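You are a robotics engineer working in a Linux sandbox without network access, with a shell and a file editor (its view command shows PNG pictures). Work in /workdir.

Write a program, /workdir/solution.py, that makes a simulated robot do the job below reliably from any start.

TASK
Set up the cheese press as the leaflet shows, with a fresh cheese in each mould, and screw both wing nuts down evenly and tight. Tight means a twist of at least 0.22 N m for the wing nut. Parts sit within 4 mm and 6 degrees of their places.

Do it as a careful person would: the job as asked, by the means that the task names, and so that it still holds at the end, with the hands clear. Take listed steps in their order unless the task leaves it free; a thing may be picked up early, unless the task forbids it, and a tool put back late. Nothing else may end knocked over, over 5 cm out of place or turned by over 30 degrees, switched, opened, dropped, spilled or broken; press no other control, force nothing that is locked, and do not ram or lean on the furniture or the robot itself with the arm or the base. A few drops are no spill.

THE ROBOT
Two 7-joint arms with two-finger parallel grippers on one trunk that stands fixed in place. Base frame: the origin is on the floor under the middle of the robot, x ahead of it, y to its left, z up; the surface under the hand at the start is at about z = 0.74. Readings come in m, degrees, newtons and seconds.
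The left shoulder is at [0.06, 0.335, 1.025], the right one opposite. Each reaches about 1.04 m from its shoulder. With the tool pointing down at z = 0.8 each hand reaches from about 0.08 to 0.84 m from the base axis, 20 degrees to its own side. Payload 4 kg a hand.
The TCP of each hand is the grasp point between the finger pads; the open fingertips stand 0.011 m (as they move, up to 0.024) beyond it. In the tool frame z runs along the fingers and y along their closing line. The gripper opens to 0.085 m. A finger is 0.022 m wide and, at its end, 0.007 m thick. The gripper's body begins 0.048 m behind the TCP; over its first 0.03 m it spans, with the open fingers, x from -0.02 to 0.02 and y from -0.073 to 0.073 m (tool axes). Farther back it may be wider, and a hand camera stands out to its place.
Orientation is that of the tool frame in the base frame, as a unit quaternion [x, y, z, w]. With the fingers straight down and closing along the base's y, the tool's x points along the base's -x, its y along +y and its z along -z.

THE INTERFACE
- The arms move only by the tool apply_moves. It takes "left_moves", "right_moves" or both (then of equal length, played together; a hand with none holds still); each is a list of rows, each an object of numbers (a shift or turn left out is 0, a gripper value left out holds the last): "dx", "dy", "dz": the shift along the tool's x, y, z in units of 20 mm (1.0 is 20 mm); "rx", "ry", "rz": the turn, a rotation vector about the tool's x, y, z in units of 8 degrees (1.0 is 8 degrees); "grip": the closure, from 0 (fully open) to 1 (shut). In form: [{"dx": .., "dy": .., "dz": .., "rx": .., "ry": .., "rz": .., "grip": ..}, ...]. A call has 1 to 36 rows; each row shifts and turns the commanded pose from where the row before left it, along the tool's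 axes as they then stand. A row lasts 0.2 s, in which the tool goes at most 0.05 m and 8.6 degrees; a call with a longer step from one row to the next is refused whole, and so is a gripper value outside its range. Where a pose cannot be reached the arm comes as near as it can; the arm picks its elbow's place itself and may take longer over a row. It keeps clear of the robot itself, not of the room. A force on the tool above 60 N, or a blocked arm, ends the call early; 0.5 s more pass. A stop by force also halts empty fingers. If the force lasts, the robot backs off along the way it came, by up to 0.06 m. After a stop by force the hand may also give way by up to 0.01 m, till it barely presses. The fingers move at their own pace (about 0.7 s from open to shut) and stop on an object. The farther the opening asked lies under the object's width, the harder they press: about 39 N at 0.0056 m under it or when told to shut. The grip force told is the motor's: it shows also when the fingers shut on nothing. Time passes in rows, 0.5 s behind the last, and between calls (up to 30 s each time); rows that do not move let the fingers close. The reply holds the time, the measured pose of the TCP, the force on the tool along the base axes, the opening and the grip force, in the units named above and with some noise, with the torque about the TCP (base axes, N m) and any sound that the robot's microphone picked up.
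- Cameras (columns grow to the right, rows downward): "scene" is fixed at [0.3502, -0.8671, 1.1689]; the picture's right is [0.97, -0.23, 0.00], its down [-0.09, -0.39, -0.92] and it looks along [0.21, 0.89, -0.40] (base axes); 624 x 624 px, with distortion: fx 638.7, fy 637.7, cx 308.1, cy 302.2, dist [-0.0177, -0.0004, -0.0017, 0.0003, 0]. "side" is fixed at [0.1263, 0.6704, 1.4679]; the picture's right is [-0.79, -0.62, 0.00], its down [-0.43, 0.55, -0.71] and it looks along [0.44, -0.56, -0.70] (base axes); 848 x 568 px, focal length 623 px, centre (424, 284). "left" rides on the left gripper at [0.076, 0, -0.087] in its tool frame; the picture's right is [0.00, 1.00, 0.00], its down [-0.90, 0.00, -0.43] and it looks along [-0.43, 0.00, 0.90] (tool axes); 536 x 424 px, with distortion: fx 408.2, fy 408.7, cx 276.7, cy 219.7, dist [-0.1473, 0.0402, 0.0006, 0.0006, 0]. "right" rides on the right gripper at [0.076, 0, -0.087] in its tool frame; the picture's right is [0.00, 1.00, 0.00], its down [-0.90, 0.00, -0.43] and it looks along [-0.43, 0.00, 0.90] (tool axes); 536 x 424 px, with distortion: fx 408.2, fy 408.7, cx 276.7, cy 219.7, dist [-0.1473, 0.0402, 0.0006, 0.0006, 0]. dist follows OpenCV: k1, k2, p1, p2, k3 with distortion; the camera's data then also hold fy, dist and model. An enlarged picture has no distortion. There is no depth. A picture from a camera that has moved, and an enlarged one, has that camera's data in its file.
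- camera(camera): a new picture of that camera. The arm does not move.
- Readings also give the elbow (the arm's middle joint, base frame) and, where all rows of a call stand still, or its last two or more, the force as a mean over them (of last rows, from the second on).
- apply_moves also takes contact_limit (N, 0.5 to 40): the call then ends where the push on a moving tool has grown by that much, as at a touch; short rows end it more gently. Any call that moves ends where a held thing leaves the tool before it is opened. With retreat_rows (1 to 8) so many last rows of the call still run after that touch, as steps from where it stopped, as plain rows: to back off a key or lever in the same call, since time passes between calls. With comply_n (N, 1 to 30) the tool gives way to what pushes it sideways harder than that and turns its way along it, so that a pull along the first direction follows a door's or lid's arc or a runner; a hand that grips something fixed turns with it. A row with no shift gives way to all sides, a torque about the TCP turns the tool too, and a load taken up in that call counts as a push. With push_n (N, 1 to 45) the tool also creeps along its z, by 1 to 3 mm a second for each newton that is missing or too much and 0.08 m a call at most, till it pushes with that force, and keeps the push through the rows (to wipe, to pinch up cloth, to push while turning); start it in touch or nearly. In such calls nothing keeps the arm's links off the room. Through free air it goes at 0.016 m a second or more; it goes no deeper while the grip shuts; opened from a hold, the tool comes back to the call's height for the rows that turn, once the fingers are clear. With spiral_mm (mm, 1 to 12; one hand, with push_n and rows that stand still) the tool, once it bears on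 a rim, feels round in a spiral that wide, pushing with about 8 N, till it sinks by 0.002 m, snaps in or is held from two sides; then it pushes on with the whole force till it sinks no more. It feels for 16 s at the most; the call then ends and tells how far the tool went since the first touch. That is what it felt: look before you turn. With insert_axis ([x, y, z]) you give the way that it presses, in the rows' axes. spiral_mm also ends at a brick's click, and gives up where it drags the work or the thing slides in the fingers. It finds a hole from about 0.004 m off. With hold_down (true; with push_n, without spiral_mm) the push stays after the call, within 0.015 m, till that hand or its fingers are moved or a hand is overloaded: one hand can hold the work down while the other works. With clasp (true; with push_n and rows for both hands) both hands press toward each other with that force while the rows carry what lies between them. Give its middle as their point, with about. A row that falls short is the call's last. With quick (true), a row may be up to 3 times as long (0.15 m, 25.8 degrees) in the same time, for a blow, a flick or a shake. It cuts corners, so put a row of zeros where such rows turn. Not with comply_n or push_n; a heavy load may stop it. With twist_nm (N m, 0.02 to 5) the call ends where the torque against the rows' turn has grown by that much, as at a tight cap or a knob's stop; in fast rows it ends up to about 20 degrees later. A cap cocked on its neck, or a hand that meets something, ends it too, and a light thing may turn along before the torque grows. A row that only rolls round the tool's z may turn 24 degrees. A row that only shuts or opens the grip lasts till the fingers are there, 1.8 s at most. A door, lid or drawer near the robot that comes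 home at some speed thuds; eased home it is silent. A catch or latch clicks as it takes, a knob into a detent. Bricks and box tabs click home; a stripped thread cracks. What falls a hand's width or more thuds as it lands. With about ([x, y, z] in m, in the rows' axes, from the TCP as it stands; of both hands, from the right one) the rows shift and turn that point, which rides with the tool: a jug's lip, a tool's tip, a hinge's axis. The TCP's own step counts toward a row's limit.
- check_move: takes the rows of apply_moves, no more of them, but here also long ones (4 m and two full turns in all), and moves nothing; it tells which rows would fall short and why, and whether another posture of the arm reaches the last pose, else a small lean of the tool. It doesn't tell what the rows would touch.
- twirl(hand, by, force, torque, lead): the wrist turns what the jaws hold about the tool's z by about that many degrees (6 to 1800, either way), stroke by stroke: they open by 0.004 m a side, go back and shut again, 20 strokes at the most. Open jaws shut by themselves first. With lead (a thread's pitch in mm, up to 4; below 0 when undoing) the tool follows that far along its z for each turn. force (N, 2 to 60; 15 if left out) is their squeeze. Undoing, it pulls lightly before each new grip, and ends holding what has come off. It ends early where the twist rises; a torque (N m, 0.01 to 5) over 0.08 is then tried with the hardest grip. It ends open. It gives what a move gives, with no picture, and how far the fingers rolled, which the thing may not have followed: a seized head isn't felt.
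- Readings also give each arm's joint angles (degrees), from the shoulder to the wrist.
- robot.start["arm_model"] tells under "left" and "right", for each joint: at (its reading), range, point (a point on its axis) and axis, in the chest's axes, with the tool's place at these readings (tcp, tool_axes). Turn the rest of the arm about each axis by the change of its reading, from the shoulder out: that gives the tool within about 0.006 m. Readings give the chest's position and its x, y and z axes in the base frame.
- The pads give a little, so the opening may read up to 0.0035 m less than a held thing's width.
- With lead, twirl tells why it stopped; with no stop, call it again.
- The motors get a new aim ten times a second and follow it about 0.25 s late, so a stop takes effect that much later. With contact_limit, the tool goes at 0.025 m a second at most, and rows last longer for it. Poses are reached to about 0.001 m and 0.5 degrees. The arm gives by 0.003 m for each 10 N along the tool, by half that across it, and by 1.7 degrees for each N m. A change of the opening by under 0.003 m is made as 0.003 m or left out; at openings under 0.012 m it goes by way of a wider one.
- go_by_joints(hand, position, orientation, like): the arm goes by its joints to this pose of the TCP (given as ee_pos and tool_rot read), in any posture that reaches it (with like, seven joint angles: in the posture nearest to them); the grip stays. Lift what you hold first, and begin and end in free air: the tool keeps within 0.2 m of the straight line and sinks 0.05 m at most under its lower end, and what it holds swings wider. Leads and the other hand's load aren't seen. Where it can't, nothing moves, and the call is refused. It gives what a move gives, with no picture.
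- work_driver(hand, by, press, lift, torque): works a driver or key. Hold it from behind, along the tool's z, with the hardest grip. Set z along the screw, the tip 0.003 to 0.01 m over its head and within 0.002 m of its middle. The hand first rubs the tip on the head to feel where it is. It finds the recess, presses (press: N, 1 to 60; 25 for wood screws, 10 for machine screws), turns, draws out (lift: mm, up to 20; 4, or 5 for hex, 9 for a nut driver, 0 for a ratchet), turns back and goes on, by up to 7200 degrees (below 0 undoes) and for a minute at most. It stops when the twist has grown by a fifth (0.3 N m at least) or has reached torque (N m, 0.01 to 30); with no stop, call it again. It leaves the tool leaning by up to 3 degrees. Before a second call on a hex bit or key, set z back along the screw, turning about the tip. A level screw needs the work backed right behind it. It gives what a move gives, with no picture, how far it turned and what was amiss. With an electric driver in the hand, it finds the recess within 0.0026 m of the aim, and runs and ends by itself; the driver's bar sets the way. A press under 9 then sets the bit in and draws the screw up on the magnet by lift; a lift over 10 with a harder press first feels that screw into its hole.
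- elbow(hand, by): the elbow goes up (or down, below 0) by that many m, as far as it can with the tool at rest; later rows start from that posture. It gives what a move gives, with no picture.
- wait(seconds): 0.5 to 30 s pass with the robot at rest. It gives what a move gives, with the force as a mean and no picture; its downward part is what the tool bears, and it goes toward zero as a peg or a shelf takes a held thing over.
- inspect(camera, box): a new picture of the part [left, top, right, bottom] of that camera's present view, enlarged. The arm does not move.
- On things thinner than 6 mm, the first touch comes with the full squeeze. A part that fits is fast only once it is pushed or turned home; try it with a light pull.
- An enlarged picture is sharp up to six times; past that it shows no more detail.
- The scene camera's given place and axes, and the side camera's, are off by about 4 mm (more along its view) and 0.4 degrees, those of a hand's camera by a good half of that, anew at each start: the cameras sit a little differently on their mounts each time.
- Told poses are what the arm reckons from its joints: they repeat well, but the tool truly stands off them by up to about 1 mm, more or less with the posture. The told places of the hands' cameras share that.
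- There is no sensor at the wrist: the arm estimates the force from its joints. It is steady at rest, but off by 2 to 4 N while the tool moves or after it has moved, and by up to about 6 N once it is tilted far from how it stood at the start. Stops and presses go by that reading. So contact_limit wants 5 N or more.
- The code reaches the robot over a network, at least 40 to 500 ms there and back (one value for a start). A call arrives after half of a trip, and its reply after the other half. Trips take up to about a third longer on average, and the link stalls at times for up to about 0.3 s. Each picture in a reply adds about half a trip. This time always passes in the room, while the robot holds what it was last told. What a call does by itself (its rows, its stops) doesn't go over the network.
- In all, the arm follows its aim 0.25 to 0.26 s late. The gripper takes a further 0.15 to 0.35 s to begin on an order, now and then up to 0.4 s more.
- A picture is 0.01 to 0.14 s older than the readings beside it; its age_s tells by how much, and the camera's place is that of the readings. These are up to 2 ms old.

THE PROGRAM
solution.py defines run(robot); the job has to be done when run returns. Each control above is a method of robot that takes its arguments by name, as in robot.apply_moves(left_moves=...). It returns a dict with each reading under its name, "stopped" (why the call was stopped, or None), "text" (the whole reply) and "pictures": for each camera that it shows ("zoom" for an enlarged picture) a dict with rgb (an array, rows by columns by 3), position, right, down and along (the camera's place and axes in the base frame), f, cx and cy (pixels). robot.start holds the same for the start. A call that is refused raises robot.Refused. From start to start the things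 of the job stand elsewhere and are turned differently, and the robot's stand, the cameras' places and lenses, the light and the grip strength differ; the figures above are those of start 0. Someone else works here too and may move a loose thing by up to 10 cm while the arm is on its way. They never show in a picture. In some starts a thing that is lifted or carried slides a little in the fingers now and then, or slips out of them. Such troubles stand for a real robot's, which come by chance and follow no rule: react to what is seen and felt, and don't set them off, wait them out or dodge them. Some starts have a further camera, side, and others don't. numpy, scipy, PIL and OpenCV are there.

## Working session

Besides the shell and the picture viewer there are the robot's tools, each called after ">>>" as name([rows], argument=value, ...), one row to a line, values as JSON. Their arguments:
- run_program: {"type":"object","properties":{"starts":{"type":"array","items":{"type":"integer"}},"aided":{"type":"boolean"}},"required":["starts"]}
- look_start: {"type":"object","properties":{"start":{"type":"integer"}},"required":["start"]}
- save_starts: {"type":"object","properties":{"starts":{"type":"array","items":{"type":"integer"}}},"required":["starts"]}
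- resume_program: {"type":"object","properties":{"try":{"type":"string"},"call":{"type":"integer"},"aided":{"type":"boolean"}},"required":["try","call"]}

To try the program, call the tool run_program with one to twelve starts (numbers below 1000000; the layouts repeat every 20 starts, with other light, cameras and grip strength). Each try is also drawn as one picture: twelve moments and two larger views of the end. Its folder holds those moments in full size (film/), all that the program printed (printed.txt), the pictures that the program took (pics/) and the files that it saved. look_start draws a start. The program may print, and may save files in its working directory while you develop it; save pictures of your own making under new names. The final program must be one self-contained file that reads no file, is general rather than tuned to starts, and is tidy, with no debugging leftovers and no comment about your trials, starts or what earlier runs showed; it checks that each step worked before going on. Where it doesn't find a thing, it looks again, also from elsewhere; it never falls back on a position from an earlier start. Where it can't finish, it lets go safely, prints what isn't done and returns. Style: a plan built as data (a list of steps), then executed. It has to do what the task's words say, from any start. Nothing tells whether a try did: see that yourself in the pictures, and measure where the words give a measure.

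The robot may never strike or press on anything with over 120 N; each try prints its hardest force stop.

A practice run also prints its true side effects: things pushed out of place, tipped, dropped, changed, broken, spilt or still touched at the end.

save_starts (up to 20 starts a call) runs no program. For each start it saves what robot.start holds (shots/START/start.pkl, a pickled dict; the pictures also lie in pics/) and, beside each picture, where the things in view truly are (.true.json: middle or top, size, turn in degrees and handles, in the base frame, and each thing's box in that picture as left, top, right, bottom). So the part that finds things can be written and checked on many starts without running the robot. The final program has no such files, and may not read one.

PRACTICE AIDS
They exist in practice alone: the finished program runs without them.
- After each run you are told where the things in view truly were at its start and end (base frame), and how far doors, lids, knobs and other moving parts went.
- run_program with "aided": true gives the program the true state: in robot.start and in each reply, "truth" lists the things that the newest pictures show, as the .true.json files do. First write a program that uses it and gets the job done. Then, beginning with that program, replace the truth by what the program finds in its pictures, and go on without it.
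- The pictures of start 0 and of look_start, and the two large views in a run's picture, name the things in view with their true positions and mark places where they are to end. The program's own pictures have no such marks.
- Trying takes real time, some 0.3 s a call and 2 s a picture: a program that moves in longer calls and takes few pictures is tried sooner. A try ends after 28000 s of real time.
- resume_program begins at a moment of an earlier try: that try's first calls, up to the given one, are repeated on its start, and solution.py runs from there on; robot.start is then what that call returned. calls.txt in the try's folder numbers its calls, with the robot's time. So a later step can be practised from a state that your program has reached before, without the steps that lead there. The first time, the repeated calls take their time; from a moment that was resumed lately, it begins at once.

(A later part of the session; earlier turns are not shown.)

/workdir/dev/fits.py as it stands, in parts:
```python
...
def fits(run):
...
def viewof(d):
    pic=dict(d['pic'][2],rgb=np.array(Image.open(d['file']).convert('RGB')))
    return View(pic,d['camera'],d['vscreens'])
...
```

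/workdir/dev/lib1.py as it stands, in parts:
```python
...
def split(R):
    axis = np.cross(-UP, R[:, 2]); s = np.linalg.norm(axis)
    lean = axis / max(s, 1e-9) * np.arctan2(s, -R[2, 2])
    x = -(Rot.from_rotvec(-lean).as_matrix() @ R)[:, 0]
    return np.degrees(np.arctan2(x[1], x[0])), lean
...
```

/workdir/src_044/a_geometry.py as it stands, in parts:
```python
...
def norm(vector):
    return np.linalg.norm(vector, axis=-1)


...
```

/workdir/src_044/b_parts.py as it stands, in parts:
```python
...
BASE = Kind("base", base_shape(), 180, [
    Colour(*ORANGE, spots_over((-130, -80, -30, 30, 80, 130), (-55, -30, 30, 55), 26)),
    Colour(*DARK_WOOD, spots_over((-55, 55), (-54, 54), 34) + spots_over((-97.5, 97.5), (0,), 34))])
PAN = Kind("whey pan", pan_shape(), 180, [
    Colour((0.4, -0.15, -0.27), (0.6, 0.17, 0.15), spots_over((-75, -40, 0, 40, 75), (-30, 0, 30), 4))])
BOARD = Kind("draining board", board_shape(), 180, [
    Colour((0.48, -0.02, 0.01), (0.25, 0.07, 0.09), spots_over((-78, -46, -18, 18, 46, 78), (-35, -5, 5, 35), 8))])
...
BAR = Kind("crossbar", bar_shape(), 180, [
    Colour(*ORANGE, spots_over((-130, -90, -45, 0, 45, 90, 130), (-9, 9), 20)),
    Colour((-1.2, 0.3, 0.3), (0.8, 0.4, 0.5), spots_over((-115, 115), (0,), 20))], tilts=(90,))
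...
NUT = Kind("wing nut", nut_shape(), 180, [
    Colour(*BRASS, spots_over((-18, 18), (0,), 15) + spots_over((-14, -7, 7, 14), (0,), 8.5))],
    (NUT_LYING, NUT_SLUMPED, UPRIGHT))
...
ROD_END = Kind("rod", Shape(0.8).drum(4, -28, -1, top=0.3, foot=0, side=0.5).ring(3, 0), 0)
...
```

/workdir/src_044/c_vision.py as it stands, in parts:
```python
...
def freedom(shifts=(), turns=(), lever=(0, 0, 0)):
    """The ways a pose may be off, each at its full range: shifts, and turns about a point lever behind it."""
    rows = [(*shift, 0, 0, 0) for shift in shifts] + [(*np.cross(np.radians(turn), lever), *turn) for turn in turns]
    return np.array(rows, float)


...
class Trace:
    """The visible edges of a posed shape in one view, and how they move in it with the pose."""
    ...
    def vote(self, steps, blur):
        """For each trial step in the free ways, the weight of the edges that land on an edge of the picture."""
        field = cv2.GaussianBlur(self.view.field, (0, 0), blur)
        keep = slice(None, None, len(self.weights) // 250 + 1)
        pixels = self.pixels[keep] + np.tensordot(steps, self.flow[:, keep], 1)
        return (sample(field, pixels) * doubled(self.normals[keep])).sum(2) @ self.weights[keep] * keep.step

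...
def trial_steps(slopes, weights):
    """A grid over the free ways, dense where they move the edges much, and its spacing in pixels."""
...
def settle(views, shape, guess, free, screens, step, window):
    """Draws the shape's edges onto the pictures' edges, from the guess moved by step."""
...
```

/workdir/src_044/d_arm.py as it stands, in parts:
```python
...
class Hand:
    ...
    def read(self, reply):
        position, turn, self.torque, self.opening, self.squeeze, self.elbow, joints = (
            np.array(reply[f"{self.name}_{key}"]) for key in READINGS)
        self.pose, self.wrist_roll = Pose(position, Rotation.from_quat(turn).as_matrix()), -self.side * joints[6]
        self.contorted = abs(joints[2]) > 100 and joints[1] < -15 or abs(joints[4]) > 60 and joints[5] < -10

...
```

```bash
cd /workdir; cp -r src src_045; ls runs | tail -20; sed -n 1,80p runs/045_start103/log.txt | cut -c1-200; cat runs/045_start103/printed.txt | head -30; cat dev/footer.py
```

```text
043_start108
043_start109
043_start110
043_start111
044_start105
044_start112
044_start113
044_start114
044_start115
044_start116
044_start117
044_start118
044_start119
044_start120
044_start121
044_start122
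045_start103
045_start112
045_start113
045_start118
3 3s    #0 calibrate pads q 0.89 seen 0.55 doubt 0.36 dist 117 moved (1.8 2.7 -5.9) (0.0 0.0 0.0) 
5 4s    #1 calibrate pads q 0.88 seen 0.86 doubt 0.26 dist 117 moved (2.1 2.7 -6.1) (0.0 0.0 0.0) 
8 6s    #2 calibrate pads q 0.92 seen 0.61 doubt 0.31 dist 114 moved (1.1 -0.3 -2.3) (0.0 0.0 0.0) 
10 8s    #3 calibrate pads q 0.93 seen 0.97 doubt 0.22 dist 114 moved (1.3 -0.3 -2.4) (0.0 0.0 0.0) 
28 44s  stock base:(0.5 0.1 0.5) leafle:) crossb:(0.9 0.8 0.0) whey p:(0.1 -0.5 0.0) draini:(-0.4 0.7 -0.5) mould:(-0.2 -1.6 0.0) cheese:(-0.8 -0.5 1.0) follow:(0.2 -0.8 -0.5) pusher:(0.9 1.0 0.0) was
28 44s DONE 0 find the parts cpu 44
28 44s  pick whey pan left cost 0.3 (421 149 771) yaw 92 lean 0 -> (596 50 797) yaw 76 lean 0 fine
31 82s    #12 locate whey pan q 0.51 seen 0.66 doubt 0.17 dist 196 moved (-0.2 1.0 0.0) (0.0 0.0 -0.3) err(-0.1 0.5 0.0) dyaw 0.3 tilt 0.0/0
31 82s    #12 locate whey pan q 0.51 seen 0.66 doubt 0.17 dist 196 moved (-0.2 1.0 0.0) (0.0 0.0 -0.3) err(-0.1 0.5 0.0) dyaw 0.3 tilt 0.0/0
32 86s    feel off (0.2 -0.0 -0.3) rot (-0.1 0.2 -0.2) F [ 2.7 -1.1  0.9]
35 90s    held 0.0029 31.0
37 94s    #13 check_hold whey pan q 0.62 seen 0.28 doubt 0.62 dist 153 moved (-0.7 -0.4 -0.8) (-0.3 0.1 0.1) err(0.1 1.1 -0.2) dyaw 0.6 tilt 0.1/0
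37 94s    #13 check_hold whey pan q 0.58 seen 0.27 doubt 0.75 dist 153 moved (0.3 -0.2 -2.1) (-0.3 0.1 -0.3) err(1.0 1.3 -1.5) dyaw 0.2 tilt 0.1/0
37 94s    #13 check_hold whey pan q 0.61 seen 0.27 doubt 0.78 dist 156 moved (0.4 -0.6 1.1) (-0.6 0.1 -0.5) err(1.2 1.1 -1.8) dyaw -0.0 tilt 0.4/0
37 94s    #13 locate base q 0.51 seen 0.40 doubt 0.21 dist 308 moved (-0.3 0.8 0.0) (0.0 0.0 0.0) err(0.3 0.8 0.5) dyaw 0.2 tilt 0.0/0
37 94s    #13 locate base q 0.50 seen 0.40 doubt 0.21 dist 308 moved (-0.3 0.8 0.0) (0.0 0.0 0.0) err(0.3 0.8 0.5) dyaw 0.2 tilt 0.0/0
40 101s    #14 check_hold whey pan q 0.58 seen 0.29 doubt 0.59 dist 153 moved (0.0 0.4 -0.7) (-0.9 0.2 -0.0) err(-0.0 1.2 -1.1) dyaw 0.1 tilt 1.0/0
40 101s    #14 check_hold whey pan q 0.56 seen 0.29 doubt 0.70 dist 153 moved (-0.0 0.2 -0.5) (0.6 -0.1 0.1) err(-0.1 0.6 -0.9) dyaw 0.2 tilt 0.5/0
40 101s    #14 check_hold whey pan q 0.54 seen 0.29 doubt 0.70 dist 156 moved (0.0 -0.8 1.1) (-0.9 0.2 -0.6) err(0.7 0.5 -2.0) dyaw -0.5 tilt 0.7/0
40 101s    #14 locate base q 0.44 seen 0.16 doubt 0.36 dist 186 moved (0.3 0.8 0.0) (0.0 0.0 -0.2) err(0.6 1.7 0.5) dyaw 0.0 tilt 0.0/0
40 101s    #14 locate base q 0.44 seen 0.16 doubt 0.36 dist 186 moved (0.3 0.8 0.0) (0.0 0.0 -0.2) err(0.6 1.7 0.5) dyaw 0.0 tilt 0.0/0
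40 101s    #14 locate base q 0.48 seen 0.56 doubt 0.18 dist 309 moved (-0.3 -0.8 0.0) (0.0 0.0 0.1) err(0.3 0.8 0.5) dyaw 0.2 tilt 0.0/0
41 104s    feel off (0.2 0.1 0.4) rot (-0.2 -0.1 0.0) F [1.6 0.8 2. ]
42 104s    #15 check_hold whey pan q 0.64 seen 0.26 doubt 0.67 dist 154 moved (-0.2 -0.8 0.4) (0.4 -0.1 -0.1) err(-0.6 0.7 -0.6) dyaw 0.1 tilt 0.4/1
42 104s    #15 check_hold whey pan q 0.66 seen 0.25 doubt 0.99 dist 154 moved (0.2 0.4 0.3) (1.0 -0.3 -0.2) err(-0.3 1.8 -0.8) dyaw 0.0 tilt 1.0/1
42 104s    #15 check_hold whey pan q 0.58 seen 0.27 doubt 0.79 dist 156 moved (-0.7 -0.5 2.4) (0.3 -0.1 0.0) err(-0.5 0.9 -0.7) dyaw 0.2 tilt 1.4/1
46 109s    #16 examine whey pan q 0.63 seen 0.57 doubt 0.63 dist 176 moved (0.2 1.0 -0.8) (0.3 0.4 0.1) err(-0.3 0.9 -0.8) dyaw 0.2 tilt 0.5/0
46 109s    #16 examine whey pan q 0.51 seen 0.57 doubt 0.17 dist 176 moved (0.1 0.9 0.0) (0.0 0.0 -0.0) err(-0.4 0.8 0.0) dyaw 0.1 tilt 0.0/0
46 109s    #16 locate whey pan q 0.51 seen 0.57 doubt 0.17 dist 176 moved (0.1 0.9 0.0) (0.0 0.0 -0.0) err(-0.4 0.8 0.0) dyaw 0.1 tilt 0.0/0
46 109s    #16 locate whey pan q 0.51 seen 0.57 doubt 0.17 dist 176 moved (0.1 0.9 0.0) (0.0 0.0 -0.0) err(-0.4 0.8 0.0) dyaw 0.1 tilt 0.0/0
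46 109s DONE 1 fit the whey pan cpu 48
46 109s  pick draining board left cost 0.1 (478 -37 781) yaw 148 lean 0 -> (646 59 811) yaw 136 lean 0 fine
48 113s    #17 locate draining board q 0.45 seen 0.75 doubt 0.14 dist 182 moved (-0.6 0.1 0.0) (0.0 0.0 0.0) err(-1.0 0.8 -0.5) dyaw 0.3 tilt 0.0/0
48 113s    #17 locate draining board q 0.45 seen 0.75 doubt 0.14 dist 182 moved (-0.7 0.1 0.0) (0.0 0.0 0.0) err(-1.0 0.8 -0.5) dyaw 0.3 tilt 0.0/0
49 117s    feel off (-0.3 0.5 0.0) rot (0.1 -0.1 -0.1) F [ 2.2 -0.1  0.2]
52 121s    held 0.0133 34.8
54 125s    #18 check_hold draining board q 0.44 seen 0.56 doubt 0.27 dist 144 moved (0.2 -0.1 -1.2) (-0.0 -0.0 -4.5) err(-1.1 0.1 -1.5) dyaw -0.2 tilt 0.1/0
54 125s    #18 check_hold draining board q 0.54 seen 0.55 doubt 0.28 dist 144 moved (-0.2 -0.0 -0.9) (0.7 0.7 -4.9) err(-1.3 -0.1 -1.2) dyaw -0.6 tilt 1.1/0
54 125s    #18 check_hold draining board q 0.51 seen 0.56 doubt 0.26 dist 146 moved (0.4 -0.4 1.4) (-0.2 -0.2 -4.7) err(-1.3 0.2 -1.9) dyaw -0.4 tilt 0.3/0
54 125s    #18 locate whey pan q 0.62 seen 0.23 doubt 0.39 dist 158 moved (-2.4 -4.4 0.0) (0.0 0.0 -0.0) err(-2.8 -3.6 0.0) dyaw 0.1 tilt 0.0/0
56 130s    feel off (1.2 0.5 3.0) rot (-0.5 0.3 0.3) F [ 4.4 -0.8  3.8]
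57 130s    #19 check_hold draining board q 0.51 seen 0.54 doubt 0.26 dist 144 moved (0.4 -0.3 1.0) (-0.3 -0.3 -1.2) err(-0.3 -0.4 -0.3) dyaw -0.9 tilt 0.7/2
57 130s    #19 check_hold draining board q 0.51 seen 0.55 doubt 0.25 dist 144 moved (0.5 -0.3 1.1) (-0.3 -0.4 -1.3) err(-0.2 -0.4 -0.1) dyaw -1.0 tilt 0.8/2
57 130s    #19 check_hold draining board q 0.49 seen 0.52 doubt 0.27 dist 146 moved (0.9 -0.6 3.3) (0.3 0.2 -6.3) err(0.0 -0.3 -0.1) dyaw -1.2 tilt 0.8/2
57 130s TROUBLE Trouble the draining board stays 4.3 mm above its place
60 134s    #20 check_hold draining board q 0.54 seen 0.55 doubt 0.25 dist 143 moved (0.0 0.0 -1.0) (-0.8 -1.0 -0.1) err(-1.2 0.3 -1.4) dyaw -0.2 tilt 1.4/1
60 134s    #20 check_hold draining board q 0.55 seen 0.54 doubt 0.25 dist 143 moved (0.0 0.0 -1.1) (-1.0 -1.2 -0.1) err(-1.2 0.4 -1.5) dyaw -0.2 tilt 1.6/1
60 134s    #20 check_hold draining board q 0.55 seen 0.56 doubt 0.25 dist 146 moved (0.6 -0.6 1.9) (-0.6 -0.9 -6.2) err(-1.2 0.4 -1.6) dyaw -0.2 tilt 1.6/1
60 134s    #20 locate whey pan q 0.60 seen 0.27 doubt 0.31 dist 158 moved (-0.3 -0.3 0.0) (0.0 0.0 -0.0) err(-2.2 -3.8 0.0) dyaw 0.0 tilt 0.0/0
62 140s    feel off (1.2 0.4 2.8) rot (-0.9 0.2 0.2) F [ 2.9 -1.   4.5]
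63 140s    #21 check_hold draining board q 0.48 seen 0.53 doubt 0.28 dist 144 moved (0.4 -0.3 0.9) (-0.1 -0.2 -1.4) err(-0.8 0.3 -0.6) dyaw -1.1 tilt 0.8/3
63 140s    #21 check_hold draining board q 0.47 seen 0.54 doubt 0.28 dist 144 moved (0.4 -0.4 0.9) (-0.2 -0.2 -1.4) err(-0.8 0.3 -0.7) dyaw -1.1 tilt 0.9/3
63 140s    #21 check_hold draining board q 0.49 seen 0.52 doubt 0.36 dist 146 moved (1.6 -1.5 0.7) (-3.2 -4.0 -6.9) err(-1.2 0.7 -3.0) dyaw -0.5 tilt 4.6/3
63 140s TROUBLE Trouble the draining board stays 4.2 mm above its place
66 144s    #22 check_hold draining board q 0.52 seen 0.54 doubt 0.27 dist 143 moved (-0.2 0.1 -1.2) (-0.5 -0.6 0.5) err(-1.4 -0.1 -1.9) dyaw 0.3 tilt 1.0/1
66 144s    #22 check_hold draining board q 0.53 seen 0.53 doubt 0.27 dist 143 moved (-0.3 0.2 -1.5) (-0.5 -0.7 0.5) err(-1.4 0.0 -2.2) dyaw 0.3 tilt 1.1/1
66 144s    #22 check_hold draining board q 0.53 seen 0.55 doubt 0.26 dist 146 moved (0.8 -0.7 1.5) (-1.2 -1.5 -7.0) err(-1.4 0.1 -2.2) dyaw 0.4 tilt 1.1/1
66 144s    #22 locate whey pan q 0.63 seen 0.30 doubt 0.24 dist 167 moved (-1.5 -3.0 0.0) (0.0 0.0 -0.1) err(-2.6 -6.9 0.0) dyaw -0.1 tilt 0.0/0
67 148s    feel off (0.6 0.2 3.1) rot (-0.7 0.4 -0.1) F [ 3.  -0.5  3.5]
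68 148s    #23 check_hold draining board q 0.45 seen 0.54 doubt 0.28 dist 144 moved (0.2 -0.4 0.3) (-0.2 -0.3 -0.6) err(-1.6 -0.2 -1.8) dyaw -0.7 tilt 0.9/2
68 148s    #23 check_hold draining board q 0.44 seen 0.54 doubt 0.29 dist 144 moved (0.2 -0.4 0.3) (-0.3 -0.4 -0.6) err(-1.6 -0.2 -1.9) dyaw -0.7 tilt 1.0/2
68 148s    #23 check_hold draining board q 0.46 seen 0.53 doubt 0.29 dist 146 moved (1.0 -1.3 1.5) (-1.8 -2.1 -7.6) err(-1.7 -0.1 -2.4) dyaw -0.7 tilt 1.4/2
68 148s TROUBLE Trouble the draining board stays 4.1 mm above its place
71 152s    #24 check_hold draining board q 0.51 seen 0.53 doubt 0.26 dist 144 moved (0.1 0.2 -0.5) (-0.4 -0.5 0.2) err(-1.4 0.2 -2.8) dyaw -0.0 tilt 0.8/1
71 152s    #24 check_hold draining board q 0.51 seen 0.53 doubt 0.27 dist 144 moved (0.1 0.2 -0.6) (-0.5 -0.6 0.2) err(-1.4 0.2 -2.8) dyaw -0.0 tilt 0.9/1
71 152s    #24 check_hold draining board q 0.52 seen 0.55 doubt 0.26 dist 146 moved (1.1 -1.0 1.4) (-1.9 -2.2 -7.4) err(-1.4 0.4 -2.9) dyaw 0.0 tilt 0.9/1
71 152s    #24 locate whey pan q 0.62 seen 0.27 doubt 0.53 dist 167 moved (0.0 -0.7 0.0) (0.0 0.0 -0.2) err(-3.6 -7.6 0.0) dyaw -0.3 tilt 0.0/0
72 155s    stop stopped in row 10 (left hand): CONTACT F [3.5, -0.3, 2.6] Tz 0.02
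72 155s    feel off (0.0 0.0 3.8) rot (-0.6 0.1 0.4) F [ 3.5 -0.3  2.6]
73 155s    #25 check_hold draining board q 0.47 seen 0.53 doubt 0.27 dist 144 moved (0.1 -0.3 -0.0) (-0.2 -0.3 -0.2) err(-1.0 0.1 -2.2) dyaw -0.1 tilt 0.8/2
73 155s    #25 check_hold draining board q 0.47 seen 0.54 doubt 0.27 dist 144 moved (0.2 -0.3 -0.1) (-0.4 -0.5 -0.1) err(-1.0 0.2 -2.3) dyaw -0.1 tilt 1.0/2
73 155s    #25 check_hold draining board q 0.49 seen 0.55 doubt 0.27 dist 146 moved (1.2 -1.3 1.4) (-2.3 -2.6 -7.6) err(-1.0 0.3 -2.3) dyaw -0.1 tilt 1.1/2
73 155s TROUBLE Trouble the draining board stays 4.7 mm above its place
76 162s    #26 check_hold draining board q 0.51 seen 0.54 doubt 0.26 dist 144 moved (0.1 0.1 0.1) (-0.0 -0.0 0.0) err(-1.4 -0.2 -2.2) dyaw 0.0 tilt 3.1/3
76 162s    #26 check_hold draining board q 0.51 seen 0.54 doubt 0.27 dist 144 moved (0.0 0.1 0.1) (0.0 0.1 0.0) err(-1.4 -0.2 -2.1) dyaw 0.0 tilt 3.0/3
76 162s    #26 check_hold draining board q 0.53 seen 0.55 doubt 0.27 dist 146 moved (1.3 -1.0 1.7) (-1.6 -2.7 -7.5) err(-1.3 -0.0 -2.2) dyaw 0.1 tilt 3.0/3
77 166s    feel off (-0.2 0.6 0.2) rot (0.0 0.1 -0.2) F [ 2.5 -0.9 -1.3]
79 169s  pick draining board left cost 0.0 (430 51 781) yaw 142 lean 0 -> (641 50 811) yaw 136 lean 0 fine
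81 171s    #27 locate draining board q 0.45 seen 0.75 doubt 0.14 dist 182 moved (0.2 0.3 0.0) (0.0 0.0 0.4) err(-1.1 -0.1 -0.5) dyaw -0.4 tilt 0.0/0
81 171s    #27 locate draining board q 0.45 seen 0.75 doubt 0.14 dist 182 moved (0.2 0.3 0.0) (0.0 0.0 0.4) err(-1.1 -0.1 -0.5) dyaw -0.4 tilt 0.0/0
fit the draining board: the draining board stays 4.3 mm above its place
fit the draining board: the draining board stays 4.2 mm above its place
fit the draining board: the draining board stays 4.1 mm above its place
fit the draining board: the draining board stays 4.7 mm above its place
fit the draining board: the draining board stays 4.7 mm above its place
fit the draining board: the draining board stays 5.1 mm above its place
fit the draining board: the draining board stays 5.3 mm above its place
fit the draining board: the draining board stays 4.9 mm above its place
fit the draining board: the draining board stays 4.4 mm above its place
fit the draining board: the draining board stays 3.9 mm above its place
fit the draining board: the draining board stays 3.4 mm above its place
fit the draining board: the draining board stays 3.4 mm above its place
fit the draining board: the draining board stays 5.0 mm above its place
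fit the draining board: the draining board stays 5.6 mm above its place
fit the draining board: the draining board stays 5.3 mm above its place
fit the draining board: the draining board stays 5.2 mm above its place
Giving up: it went wrong 16 times. Not done: fit the draining board; fit the right mould; fit the left mould; fit the right cheese; fit the left cheese; fit the right follower; fit the left follower; fit the right pusher block; fit the left pusher block; fit the crossbar; fit the right washer; fit the left washer; fit the right wing nut; fit the left wing nut; run the right wing nut down; run the left wing nut down; draw both nuts snug; tighten both nuts; take the hands away


# ================= development footer =================
import sys as _sys, time as _time, traceback as _tb, os as _os
_NAME={BASE:'cheese press base',PAN:'whey pan',BOARD:'draining board',MOULD:'cheese mould',CHEESE:'fresh cheese',FOLLOWER:'follower',PUSHER:'pusher block',WASHER:'washer',BAR:'crossbar',NUT:'wing nut',ROD_END:'cheese press base'}
class _D: since=0; guard=170; n=-1; calls=0; truth=[]; clock=0; log=None; fits=None; pic=None
def _say(*a): print(_D.calls,'%.0fs'%_D.clock,*a,file=_D.log,flush=True)
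def _f(v,k=1000,n=1): return '('+' '.join('%.*f'%(n,x*k) for x in np.atleast_1d(v))+')'
class _Robot:
    def __init__(s,r): s.r,s.start,s.Refused=r,r.start,r.Refused
    def __getattr__(s,name):
        def call(**kw):
            _D.calls+=1; _D.since+=1
            if _D.since>_D.guard: _say('GUARD'); print('GUARD'); raise _Stop
            try: r=getattr(s.r,name)(**kw)
            except s.Refused as e: _say('REFUSED',e); raise
            _D.clock=r.get('clock',_D.clock); _D.reply=r
            if 'truth' in r: _D.truth=r['truth']
            if r.get('pictures') and name!='apply_moves': k,p=list(r['pictures'].items())[0]; _D.n+=1; _D.pic=(_D.n,k,{a:b for a,b in p.items() if a!='rgb'})
            if r.get('stopped'):
                h='left' if 'left_moves' in kw else 'right'; _say('   stop',r['stopped'][:95].replace('the force on the tool changed by as much as was asked','CONTACT').split(';')[0],'F',r[h+'_ft_force'],'Tz',r[h+'_ft_torque'][2])
            if name in('apply_moves','elbow','go_by_joints'):
                h=kw.get('hand') or ('left' if 'left_moves' in kw else 'right'); print(_D.calls,name[:5],h,len(kw.get(h+'_moves',[])),_f(np.array(r[h+'_ee_pos']),1000,0),'yaw %.0f'%yaw_and_lean(Rotation.from_quat(r[h+'_tool_rot']).as_matrix())[0],_f(yaw_and_lean(Rotation.from_quat(r[h+'_tool_rot']).as_matrix())[1][:2],1,0),'q',r[h+'_joint angles'],'elbow',_f(np.array(r[h+'_elbow']),1000,0),file=_D.joints,flush=True)
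                if 'fell short' in r['text'] or 'falls short' in r['text']: print(r['text'],file=_D.joints,flush=True)
            for k in r:
                if any(w in k for w in('sound','hear','micro')): _say('   SOUND',k,r[k])
            return r
        return call
def _err(kind,pose):
    T=[t for t in _D.truth if t['name']==_NAME.get(kind)]
    if not T: return '',None
    if kind is ROD_END:
        t=T[0]; c=min((Pose.flat(*t['centre'][:2],TABLE,t['yaw'])(np.array([s*ROD,0,ROD_TOP])) for s in(-1,1)),key=lambda c:norm(c-pose.p)); return 'err'+_f(pose.p-c),t
    c=pose(kind.shape.bounds.mean(0)); t=min(T,key=lambda t:norm(c-t['centre'])); yaw=bearing(pose.R[:,2])+90 if pose.tilt>60 else pose.yaw
    return 'err'+_f(c-t['centre'])+(' dyaw %.1f'%wrap(yaw-t['yaw'],180) if kind.period else '')+' tilt %.1f/%d'%(pose.tilt,t['tilt']),t
_fit=fit
def fit(views,shape,guess,free,screens=()):
    F=_fit(views,shape,guess,free,screens); who=_sys._getframe(1).f_code.co_name; kind=[k for k in _NAME if k.shape is shape]
    if who not in('take_stock','whereabouts'):
        e,t=_err(kind[0],F.pose) if kind else ('',None)
        _say('  ','#%d'%_D.n,who,kind[0].name if kind else 'pads','q %.2f seen %.2f doubt %.2f dist %.0f'%(F.quality,F.seen,F.doubt*1000,norm(views[0].camera.p-guess.p)*1000),'moved',_f(F.pose.p-guess.p),_f(turn_of(F.pose.R@guess.R.T),1),e)
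        _pk.dump(_dumps(dict(who=who,pic=_D.pic,camera=views[0].camera,vscreens=views[0].screens,shape=shape,guess=guess,free=free,screens=list(screens),fit=F,truth=t),globals()),_D.fits); _D.fits.flush()
    return F
def _wrap(cls,name,before=None,after=None):
    f=getattr(cls,name)
    def g(s,*a,**k):
        if before: before(s,*a,**k)
        r=f(s,*a,**k)
        if after: after(s,r,*a,**k)
        return r
    setattr(cls,name,g)
def _tool(t): y,l=yaw_and_lean(t.R); return '%s yaw %.0f lean %.0f'%(_f(t.p,1000,0),y,norm(l))
_wrap(Job,'pick_up',lambda s,c:_say(' pick',c.thing.kind.name,c.hand.name,'cost %.1f'%c.cost,_tool(c.pick@c.grip.tool),'->',_tool(resting_pose(c.goal,c.grip.tool.inverse())),'fine' if c.goal.fine else 'table'),lambda s,r,c:_say('   held' if r else '   replan',c.hand.opening,c.hand.squeeze))
_wrap(Hand,'feel',None,lambda s,r,g,*a:_say('   feel off',_f(s.pose.p-g.p),'rot',_f(turn_of(s.pose.R@g.R.T),1),'F',np.array(_D.reply[s.name+'_ft_force'])))
_wrap(Job,'stroke',None,lambda s,r,nut,*a:_say(' stroke y %.0f'%(nut.pose.p[1]*1000),_f(a,1),'z %.2f'%(nut.pose.p[2]*1000),'twist %.2f turned %.0f'%r,_err(NUT,nut.pose)[0]))
_wrap(Job,'recover',lambda s,t:_say('TROUBLE',type(t).__name__,t))
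_wrap(Room,'take_stock',None,lambda s,r,views,wanted,*a:_say(' stock',*['%s:%s'%(t.kind.name[:6],_err(t.kind,t.pose)[0][3:].split(')')[0]+')' if t.pose else 'NONE') for t in wanted]))
def _save(job,r,step,*a):
    if step in PLAN:
        i=PLAN.index(step); _D.since=0; _D.guard=250 if i>14 else 170; _say('DONE',i,step.words,'cpu %.0f'%_time.process_time()); open('state_%d.pkl'%_D.calls,'wb').write(_dumps((i+1,job),globals(),{'robot':job.hands[0].robot}))
        if i>=_STOP: raise _Stop
class _Stop(Exception): pass
_wrap(Job,'perform',None,_save)
_run=run
def run(robot):
    global Job,PLAN
    np.set_printoptions(precision=1,suppress=True); _D.log=open('log.txt','w'); _D.fits=open('fits.pkl','wb'); _D.joints=open('joints.txt','w'); robot=_Robot(robot)
    try:
        if _RESUME and robot.start['clock']>1:
            import zlib,base64; _D.calls,blob=_RESUME[min(_RESUME,key=lambda c:abs(c-robot.start['clock']))]; _D.truth=robot.start.get('truth',[])
            first,job=_loads(zlib.decompress(base64.b64decode(blob)),globals(),{'robot':robot}); setbacks=(Trouble,robot.Refused)
            for step in PLAN[first:]: job.perform(step,setbacks)
        else: _run(robot)
    except _Stop: pass
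    except Exception: _say(_tb.format_exc()); print(_tb.format_exc()[-900:])
_wrap(View,'__init__',lambda s,picture,*a:setattr(s,'picture',picture))
def _stray(s,r,views,thing,*a):
    T=[t for t in _D.truth if t['name']==_NAME.get(thing.kind) and not any(o.kind is thing.kind and o is not thing and norm(o.middle-t['centre'])<.012 for o in s.known())]; out=[]
    for f in r:
        c=f.pose(thing.kind.shape.middle)
        if len(out)<3 and all(norm(c-o[0])>.01 or abs(f.pose.tilt-o[1].pose.tilt)>20 for o in out): out.append((c,f))
    _say(' stray',len(views),thing.kind.name,'truly',*['%s tilt %d'%(_f(np.array(t['centre']),1000,0),t['tilt']) for t in T],*['| %.2f e%.0f t%d%s'%(f.merit,1000*min([norm(c-t['centre']) for t in T],default=-.001),f.pose.tilt,'a'*f.awry) for c,f in out],'cpu %.0f'%(_time.process_time()-_D.t0))
    if len(views)<5: open('stray_%d.pkl'%_D.calls,'wb').write(_dumps((s,thing,[(v.picture,v.camera,v.screens) for v in views],a,T),globals()))
_wrap(Room,'whereabouts',lambda *a:setattr(_D,'t0',_time.process_time()),_stray)
_wrap(Job,'choose',lambda s,seat:any(t.awry or t.last_seen is not None and t.rest.tilt for t in s.room.loose(seat.kind)) and open('choose_%d.pkl'%_D.calls,'wb').write(_dumps((s,seat),globals(),{'robot':s.hands[0].robot})))
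_wrap(Hand,'settle_on',lambda s,aim,limits:_say('   short:',_D.reply['text'][:1500].replace('\n',' ')) if norm(s.pose.p-aim.p)>.006 and not limits else None)

def _trueoff(kind,side):
    B=[t for t in _D.truth if t['name']=='cheese press base']; T=[t for t in _D.truth if t['name']==_NAME[kind]]
    if not(B and T): return ''
    b=likest(BASE,Pose.flat(*B[0]['centre'][:2],TABLE,B[0]['yaw']),Pose(R=spin(Z,90))); p=b(side*STACK*X); t=min(T,key=lambda t:norm(level(p-t['centre'])))
    return 'true'+_f((p-t['centre'])[:2])+(' %.0f'%wrap(b.yaw-t['yaw'],180) if kind.period else '')
_wrap(Pilot,'amiss',None,lambda s,r,h,thing,side:_say(' AMISS',thing.kind.name,side,h.name,_f(r[0][:2]),'%.1f'%r[1],_trueoff(thing.kind,side)))
```

```bash
cd /workdir; cat > /tmp/v1.py <<'E'
exec(open('/workdir/dev/fits.py').read())
F=[d for d in fits('045_start103') if d['who']=='locate' and d['kind'] is PAN and d['n']==18]
d=F[0]; v=viewof(d); t=d['truth']; print(t, d['guess'].p, d['fit'].pose.p)
import inspect
raw=np.array(Image.open(d['file']).convert('RGB'))[:,:,::-1]; k=2
raw=cv2.resize(raw,None,fx=k,fy=k,interpolation=cv2.INTER_CUBIC)
ims=[]
for pose in (d['guess'],d['fit'].pose):
    im=raw.copy(); tr=Trace(v,PAN.shape,pose,d['free'],d['screens'])
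    for p in tr.pixels: cv2.circle(im,tuple(((p+.5)*k).astype(int)),1,(0,0,255),-1)
    ims.append(im)
cv2.imwrite('/tmp/v1.png',np.vstack(ims))
E
python /tmp/v1.py; cat dev/load.py dev/pick.py | head -60
```

```text
{'name': 'whey pan', 'centre': [0.646, 0.058, 0.776], 'size': [0.182, 0.094, 0.02], 'yaw': -104.0, 'tilt': 0, 'foot_top_z': [0.766, 0.786]} [0.65 0.06 0.77] [0.64 0.05 0.77]
import glob, pickle, sys, time, json
exec(compile(''.join(open(f).read() for f in sorted(glob.glob('/workdir/src/*.py'))),'solution','exec'))
sys.path.insert(0,'/workdir/dev'); from mont import mont
np.set_printoptions(precision=2,suppress=True,linewidth=170)
KIND={'cheese press base':BASE,'whey pan':PAN,'draining board':BOARD,'cheese mould':MOULD,'fresh cheese':CHEESE,'follower':FOLLOWER,'pusher block':PUSHER,'washer':WASHER,'crossbar':BAR,'wing nut':NUT}
def truepose(t):
    P=Pose.flat(*t['centre'][:2],t['foot_top_z'][0],t['yaw'])
    if t['name']=='wing nut' and t['tilt']>45: return Pose.flat(*t['centre'][:2],TABLE,t['yaw']+180)@NUT_LYING
    return P
def draw(view,items,k=2,im=None):
    if im is None: im=cv2.resize(np.clip(view.rgb[:,:,::-1],0,255).astype(np.uint8),None,fx=k,fy=k,interpolation=cv2.INTER_CUBIC)
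    for shape,pose,col,*scr in items:
        t=Trace(view,shape,pose,freedom([X]),scr[0] if scr else ())
        for u,v in t.pixels: cv2.circle(im,(int(((u+.5)*k-.5)*16),int(((v+.5)*k-.5)*16)),14,col,-1,cv2.LINE_AA,4)
    return im
import pickle as _pk, io as _io
def _dumps(obj, G, extra={}):
    ids={id(v):('g',k) for k,v in G.items() if not k.startswith('_') and (isinstance(v,type) or type(v).__name__ in('Kind','Pose')) and (k.isupper() or isinstance(v,type))}
    ids.update({id(v.shape):('s',k) for k,v in G.items() if type(v).__name__=='Kind' and k.isupper()}); ids.update({id(v):('x',k) for k,v in extra.items()})
    class P(_pk.Pickler):
        def persistent_id(s,o): return ids.get(id(o))
    f=_io.BytesIO(); P(f).dump(obj); return f.getvalue()
def _loads(data, G, extra={}):
    class U(_pk.Unpickler):
        def persistent_load(s,p): return G[p[1]] if p[0]=='g' else G[p[1]].shape if p[0]=='s' else extra.get(p[1])
    return U(_io.BytesIO(data)).load()
```

View /tmp/v1.png

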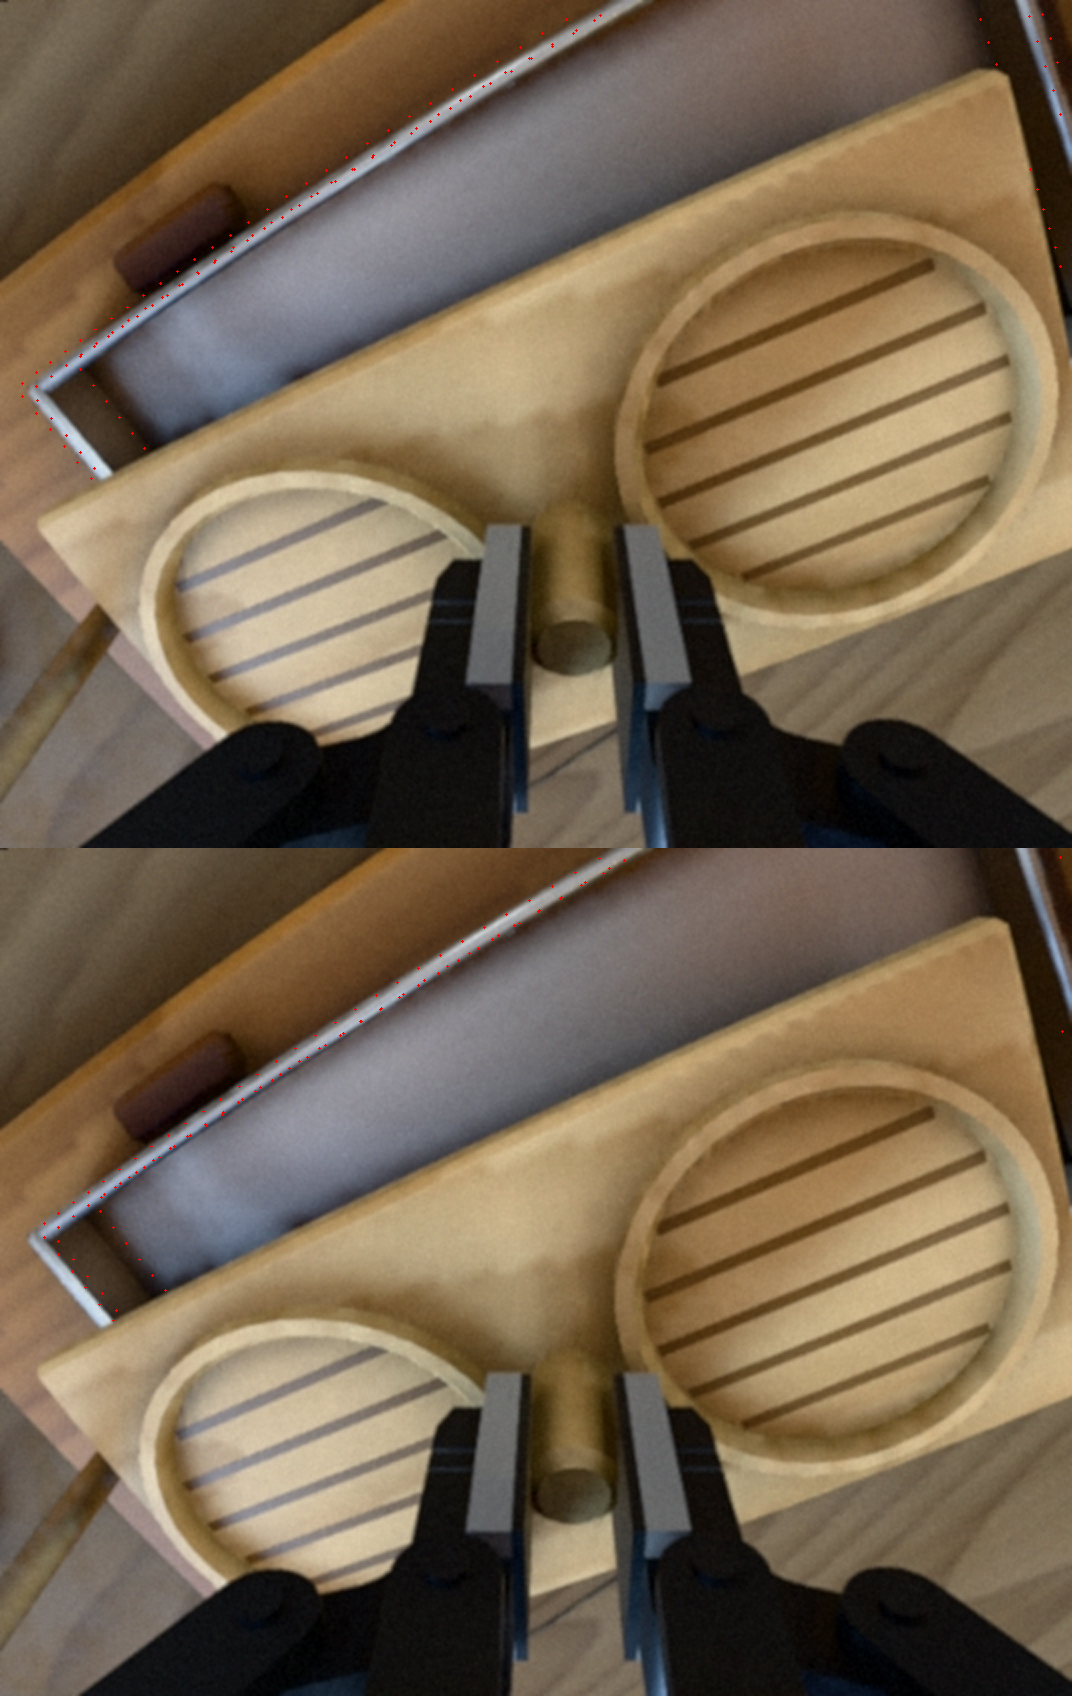

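```bash
cd /workdir; nproc; cat > /tmp/k6.py <<'E'
exec(open('/workdir/dev/fits.py').read())
def cands(views, shape, guess, free, screens=()):
    traces = [Trace(view, shape, guess, free, screens) for view in views]
    traces = [trace for trace in traces if len(trace.weights) > 5]
    if not traces: return []
    steps, spacing = trial_steps(np.vstack([t.slopes for t in traces]), np.hstack([t.weights for t in traces]))
    votes = sum(trace.vote(steps, 0.6 * spacing) for trace in traces)
    views = [trace.view for trace in traces]
    fits = [settle(views, shape, guess, free, screens, 0 * steps[0], 3.0)]
    for _ in range(3):
        step = steps[votes.argmax()]
        fits.append(settle(views, shape, guess, free, screens, step, 1.5 * spacing + 1))
        votes[np.abs((steps - step) @ traces[0].slopes.T).mean(1) < spacing + 1] = -np.inf
    return [(f.quality,f.seen,f.doubt,f.pose(shape.middle)) for f in fits]
out=[]
runs=sorted(x.split('/')[-1] for x in glob.glob('/workdir/runs/0[34]*_*') if x.split('/')[-1][:3] in('038','041','045','035'))[int(sys.argv[1])::int(sys.argv[2])]
for run in runs:
    try: F=[d for d in fits(run) if d['who'] in('locate','amiss') and d['file'] and d['truth'] and d['kind'] not in (NUT,ROD_END)]
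    except Exception as e: print(run,'err',e); continue
    seen=set()
    for d in F:
        if (d['n'],d['kind']) in seen or d['guess'].tilt>5: continue
        seen.add((d['n'],d['kind'])); v=viewof(d); s=d['shape']; t=d['truth']
        along=v.camera.R[:,2]
        row=dict(run=run,n=d['n'],who=d['who'],kind=d['kind'].name,held=len(d['vscreens'])>1,guess=d['guess'](s.middle),truth=np.array(t['centre']),along=along,range=norm(d['free'][0,:3]))
        row['plain']=cands([v],s,d['guess'],d['free'],d['screens'])
        if d['kind'] in (PAN,BASE,BOARD,BAR): row['z']=cands([v],s,d['guess'],np.vstack([d['free'],freedom([0.002*Z])]),d['screens'])
        out.append(row)
pickle.dump(out,open('/tmp/k6_%s.pkl'%sys.argv[1],'wb'))
E
N=$(nproc); time (for i in $(seq 0 $((N-1))); do OMP_NUM_THREADS=1 timeout 560 python /tmp/k6.py $i $N & done; wait); ls -la /tmp/k6_*
```

```text
2
-rw-r--r-- 1 agent agent 733326 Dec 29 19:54 /tmp/k6_0.pkl
-rw-r--r-- 1 agent agent 746784 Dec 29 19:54 /tmp/k6_1.pkl
real	3m2.604s
user	4m41.484s
sys	0m3.747s
```

```bash
cd /workdir; cat > /tmp/k7.py <<'E'
import pickle,numpy as np
np.set_printoptions(precision=1,suppress=True)
R=sum([pickle.load(open('/tmp/k6_%d.pkl'%i,'rb')) for i in (0,1)],[])
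R=[r for r in R if r['plain'] and np.linalg.norm((r['guess']-r['truth'])[:2])<.006]
def pick(r,key,which='plain'):
    c=r.get(which) or r['plain']; ms=max(f[1] for f in c)+1e-9
    return max(c,key=lambda f:key(f,ms,np.linalg.norm((f[3]-r['guess'])[:2])/r['range']))
rules={'q':lambda f,ms,d:f[0],'q*s^.5':lambda f,ms,d:f[0]*(f[1]/ms)**.5,'q*s':lambda f,ms,d:f[0]*f[1]/ms,'q*s*prior':lambda f,ms,d:f[0]*f[1]/ms/(1+.1*d*d),'q*prior':lambda f,ms,d:f[0]/(1+.15*d*d)}
for kind in sorted({r['kind'] for r in R}):
  for held in (False,True):
    c=[r for r in R if r['kind']==kind and r['held']==held]
    if not c: continue
    print(kind,held,len(c))
    for which in ('plain','z') if 'z' in c[0] else ('plain',):
      for name,key in rules.items():
        x=np.array([np.linalg.norm((pick(r,key,which)[3]-r['truth'])[:2])*1000 for r in c])
        print('    %-6s%-10s mean %.2f p90 %.2f max %.1f  >2:%d >3:%d'%(which,name,x.mean(),np.quantile(x,.9),x.max(),(x>2).sum(),(x>3).sum()))
E
python /tmp/k7.py
```

```text
base False 25
    plain q          mean 1.58 p90 2.44 max 3.1  >2:10 >3:1
    plain q*s^.5     mean 1.59 p90 2.44 max 3.1  >2:10 >3:1
    plain q*s        mean 1.61 p90 2.44 max 3.1  >2:10 >3:1
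    plain q*s*prior  mean 1.61 p90 2.44 max 3.1  >2:10 >3:1
    plain q*prior    mean 1.56 p90 2.44 max 3.1  >2:10 >3:1
    z     q          mean 1.53 p90 2.40 max 3.1  >2:9 >3:1
    z     q*s^.5     mean 1.53 p90 2.40 max 3.1  >2:9 >3:1
    z     q*s        mean 1.53 p90 2.37 max 3.1  >2:9 >3:1
    z     q*s*prior  mean 1.53 p90 2.37 max 3.1  >2:9 >3:1
    z     q*prior    mean 1.53 p90 2.40 max 3.1  >2:9 >3:1
base True 124
    plain q          mean 1.11 p90 1.81 max 3.4  >2:7 >3:2
    plain q*s^.5     mean 1.10 p90 1.81 max 3.5  >2:7 >3:2
    plain q*s        mean 1.09 p90 1.80 max 3.5  >2:6 >3:1
    plain q*s*prior  mean 1.08 p90 1.80 max 3.5  >2:6 >3:1
    plain q*prior    mean 1.09 p90 1.80 max 3.4  >2:6 >3:2
    z     q          mean 1.04 p90 1.72 max 3.2  >2:7 >3:1
    z     q*s^.5     mean 1.02 p90 1.72 max 3.2  >2:6 >3:1
    z     q*s        mean 1.02 p90 1.65 max 3.2  >2:6 >3:1
    z     q*s*prior  mean 1.01 p90 1.62 max 3.2  >2:6 >3:1
    z     q*prior    mean 1.01 p90 1.66 max 3.2  >2:6 >3:1
cheese False 158
    plain q          mean 0.80 p90 1.40 max 2.1  >2:2 >3:0
    plain q*s^.5     mean 0.80 p90 1.40 max 2.1  >2:2 >3:0
    plain q*s        mean 0.80 p90 1.40 max 2.1  >2:2 >3:0
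    plain q*s*prior  mean 0.80 p90 1.40 max 2.1  >2:2 >3:0
    plain q*prior    mean 0.80 p90 1.40 max 2.1  >2:2 >3:0
crossbar False 75
    plain q          mean 1.01 p90 1.71 max 2.3  >2:3 >3:0
    plain q*s^.5     mean 1.00 p90 1.73 max 2.5  >2:4 >3:0
    plain q*s        mean 1.01 p90 1.73 max 2.5  >2:4 >3:0
    plain q*s*prior  mean 1.03 p90 1.73 max 2.5  >2:4 >3:0
    plain q*prior    mean 1.00 p90 1.71 max 2.3  >2:3 >3:0
    z     q          mean 1.04 p90 1.72 max 2.6  >2:4 >3:0
    z     q*s^.5     mean 1.06 p90 1.76 max 2.6  >2:5 >3:0
    z     q*s        mean 1.07 p90 1.76 max 2.6  >2:5 >3:0
    z     q*s*prior  mean 1.07 p90 1.76 max 2.6  >2:5 >3:0
    z     q*prior    mean 1.03 p90 1.72 max 2.3  >2:3 >3:0
crossbar True 66
    plain q          mean 1.14 p90 1.84 max 6.8  >2:4 >3:1
    plain q*s^.5     mean 1.14 p90 1.84 max 6.8  >2:4 >3:1
    plain q*s        mean 1.18 p90 1.91 max 6.8  >2:5 >3:2
    plain q*s*prior  mean 1.13 p90 1.91 max 3.5  >2:5 >3:2
    plain q*prior    mean 1.09 p90 1.84 max 3.5  >2:4 >3:1
    z     q          mean 1.18 p90 1.85 max 5.4  >2:6 >3:1
    z     q*s^.5     mean 1.20 p90 1.85 max 5.4  >2:6 >3:1
    z     q*s        mean 1.24 p90 2.02 max 5.4  >2:7 >3:2
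    z     q*s*prior  mean 1.24 p90 2.02 max 5.4  >2:7 >3:2
    z     q*prior    mean 1.13 p90 1.69 max 2.5  >2:5 >3:0
draining board False 94
    plain q          mean 1.10 p90 1.76 max 5.0  >2:7 >3:2
    plain q*s^.5     mean 1.09 p90 1.76 max 5.0  >2:7 >3:1
    plain q*s        mean 1.09 p90 1.76 max 5.0  >2:7 >3:1
    plain q*s*prior  mean 1.06 p90 1.76 max 2.7  >2:6 >3:0
    plain q*prior    mean 1.07 p90 1.76 max 3.1  >2:6 >3:1
    z     q          mean 1.17 p90 1.81 max 4.8  >2:7 >3:2
    z     q*s^.5     mean 1.13 p90 1.79 max 2.6  >2:6 >3:0
    z     q*s        mean 1.13 p90 1.79 max 2.6  >2:6 >3:0
    z     q*s*prior  mean 1.13 p90 1.79 max 2.6  >2:6 >3:0
    z     q*prior    mean 1.13 p90 1.79 max 3.1  >2:6 >3:1
draining board True 79
    plain q          mean 1.02 p90 1.78 max 2.9  >2:7 >3:0
    plain q*s^.5     mean 1.05 p90 1.85 max 3.2  >2:8 >3:1
    plain q*s        mean 1.04 p90 1.85 max 3.2  >2:8 >3:1
    plain q*s*prior  mean 1.03 p90 1.78 max 3.2  >2:7 >3:1
    plain q*prior    mean 1.02 p90 1.78 max 2.9  >2:7 >3:0
    z     q          mean 0.96 p90 1.62 max 3.0  >2:5 >3:1
    z     q*s^.5     mean 0.96 p90 1.71 max 3.0  >2:5 >3:1
    z     q*s        mean 0.96 p90 1.71 max 3.0  >2:5 >3:1
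    z     q*s*prior  mean 0.96 p90 1.71 max 3.0  >2:5 >3:1
    z     q*prior    mean 0.96 p90 1.62 max 3.0  >2:5 >3:1
follower False 162
    plain q          mean 0.79 p90 1.49 max 2.4  >2:4 >3:0
    plain q*s^.5     mean 0.79 p90 1.49 max 2.4  >2:4 >3:0
    plain q*s        mean 0.79 p90 1.49 max 2.4  >2:4 >3:0
    plain q*s*prior  mean 0.79 p90 1.49 max 2.4  >2:4 >3:0
    plain q*prior    mean 0.79 p90 1.49 max 2.4  >2:4 >3:0
follower True 74
    plain q          mean 1.08 p90 1.83 max 2.8  >2:4 >3:0
    plain q*s^.5     mean 1.08 p90 1.83 max 2.8  >2:4 >3:0
    plain q*s        mean 1.08 p90 1.83 max 2.8  >2:4 >3:0
    plain q*s*prior  mean 1.08 p90 1.83 max 2.8  >2:4 >3:0
    plain q*prior    mean 1.08 p90 1.83 max 2.8  >2:4 >3:0
mould False 154
    plain q          mean 0.86 p90 1.45 max 2.0  >2:2 >3:0
    plain q*s^.5     mean 0.86 p90 1.45 max 2.0  >2:1 >3:0
    plain q*s        mean 0.86 p90 1.46 max 2.0  >2:1 >3:0
    plain q*s*prior  mean 0.86 p90 1.46 max 2.0  >2:1 >3:0
    plain q*prior    mean 0.86 p90 1.45 max 2.0  >2:2 >3:0
mould True 159
    plain q          mean 0.89 p90 1.59 max 2.4  >2:5 >3:0
    plain q*s^.5     mean 0.89 p90 1.59 max 2.4  >2:5 >3:0
    plain q*s        mean 0.89 p90 1.58 max 2.4  >2:5 >3:0
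    plain q*s*prior  mean 0.89 p90 1.58 max 2.4  >2:5 >3:0
    plain q*prior    mean 0.89 p90 1.59 max 2.4  >2:5 >3:0
pusher block False 162
    plain q          mean 1.18 p90 2.11 max 3.5  >2:20 >3:3
    plain q*s^.5     mean 1.18 p90 2.11 max 3.5  >2:20 >3:3
    plain q*s        mean 1.18 p90 2.11 max 3.5  >2:20 >3:3
    plain q*s*prior  mean 1.18 p90 2.11 max 3.5  >2:20 >3:3
    plain q*prior    mean 1.18 p90 2.11 max 3.5  >2:20 >3:3
washer False 134
    plain q          mean 1.00 p90 1.72 max 3.0  >2:7 >3:1
    plain q*s^.5     mean 1.01 p90 1.71 max 3.0  >2:7 >3:1
    plain q*s        mean 1.01 p90 1.71 max 3.0  >2:7 >3:1
    plain q*s*prior  mean 1.01 p90 1.71 max 3.0  >2:7 >3:1
    plain q*prior    mean 1.00 p90 1.72 max 3.0  >2:7 >3:1
washer True 50
    plain q          mean 0.82 p90 1.50 max 2.7  >2:2 >3:0
    plain q*s^.5     mean 0.83 p90 1.50 max 2.7  >2:2 >3:0
    plain q*s        mean 0.83 p90 1.50 max 2.7  >2:2 >3:0
    plain q*s*prior  mean 0.83 p90 1.50 max 2.7  >2:2 >3:0
    plain q*prior    mean 0.82 p90 1.50 max 2.7  >2:2 >3:0
whey pan False 79
    plain q          mean 0.92 p90 1.57 max 3.9  >2:3 >3:2
    plain q*s^.5     mean 0.90 p90 1.46 max 3.9  >2:3 >3:2
    plain q*s        mean 0.94 p90 1.57 max 3.9  >2:4 >3:2
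    plain q*s*prior  mean 0.89 p90 1.46 max 3.9  >2:3 >3:1
    plain q*prior    mean 0.88 p90 1.46 max 3.9  >2:2 >3:1
    z     q          mean 0.99 p90 1.68 max 4.7  >2:6 >3:4
    z     q*s^.5     mean 1.02 p90 1.68 max 4.7  >2:6 >3:4
    z     q*s        mean 1.05 p90 1.80 max 4.7  >2:7 >3:5
    z     q*s*prior  mean 1.01 p90 1.68 max 4.7  >2:6 >3:4
    z     q*prior    mean 0.98 p90 1.66 max 4.7  >2:5 >3:3
whey pan True 45
    plain q          mean 1.83 p90 3.28 max 7.4  >2:12 >3:8
    plain q*s^.5     mean 1.84 p90 3.28 max 7.4  >2:13 >3:8
    plain q*s        mean 2.03 p90 3.40 max 7.4  >2:16 >3:10
    plain q*s*prior  mean 1.88 p90 3.33 max 7.4  >2:14 >3:9
    plain q*prior    mean 1.76 p90 3.28 max 4.6  >2:12 >3:8
    z     q          mean 1.60 p90 3.06 max 5.5  >2:11 >3:5
    z     q*s^.5     mean 1.72 p90 3.10 max 6.7  >2:11 >3:5
    z     q*s        mean 1.73 p90 3.07 max 6.7  >2:11 >3:5
    z     q*s*prior  mean 1.69 p90 2.91 max 6.7  >2:12 >3:4
    z     q*prior    mean 1.63 p90 3.06 max 5.5  >2:11 >3:5
```

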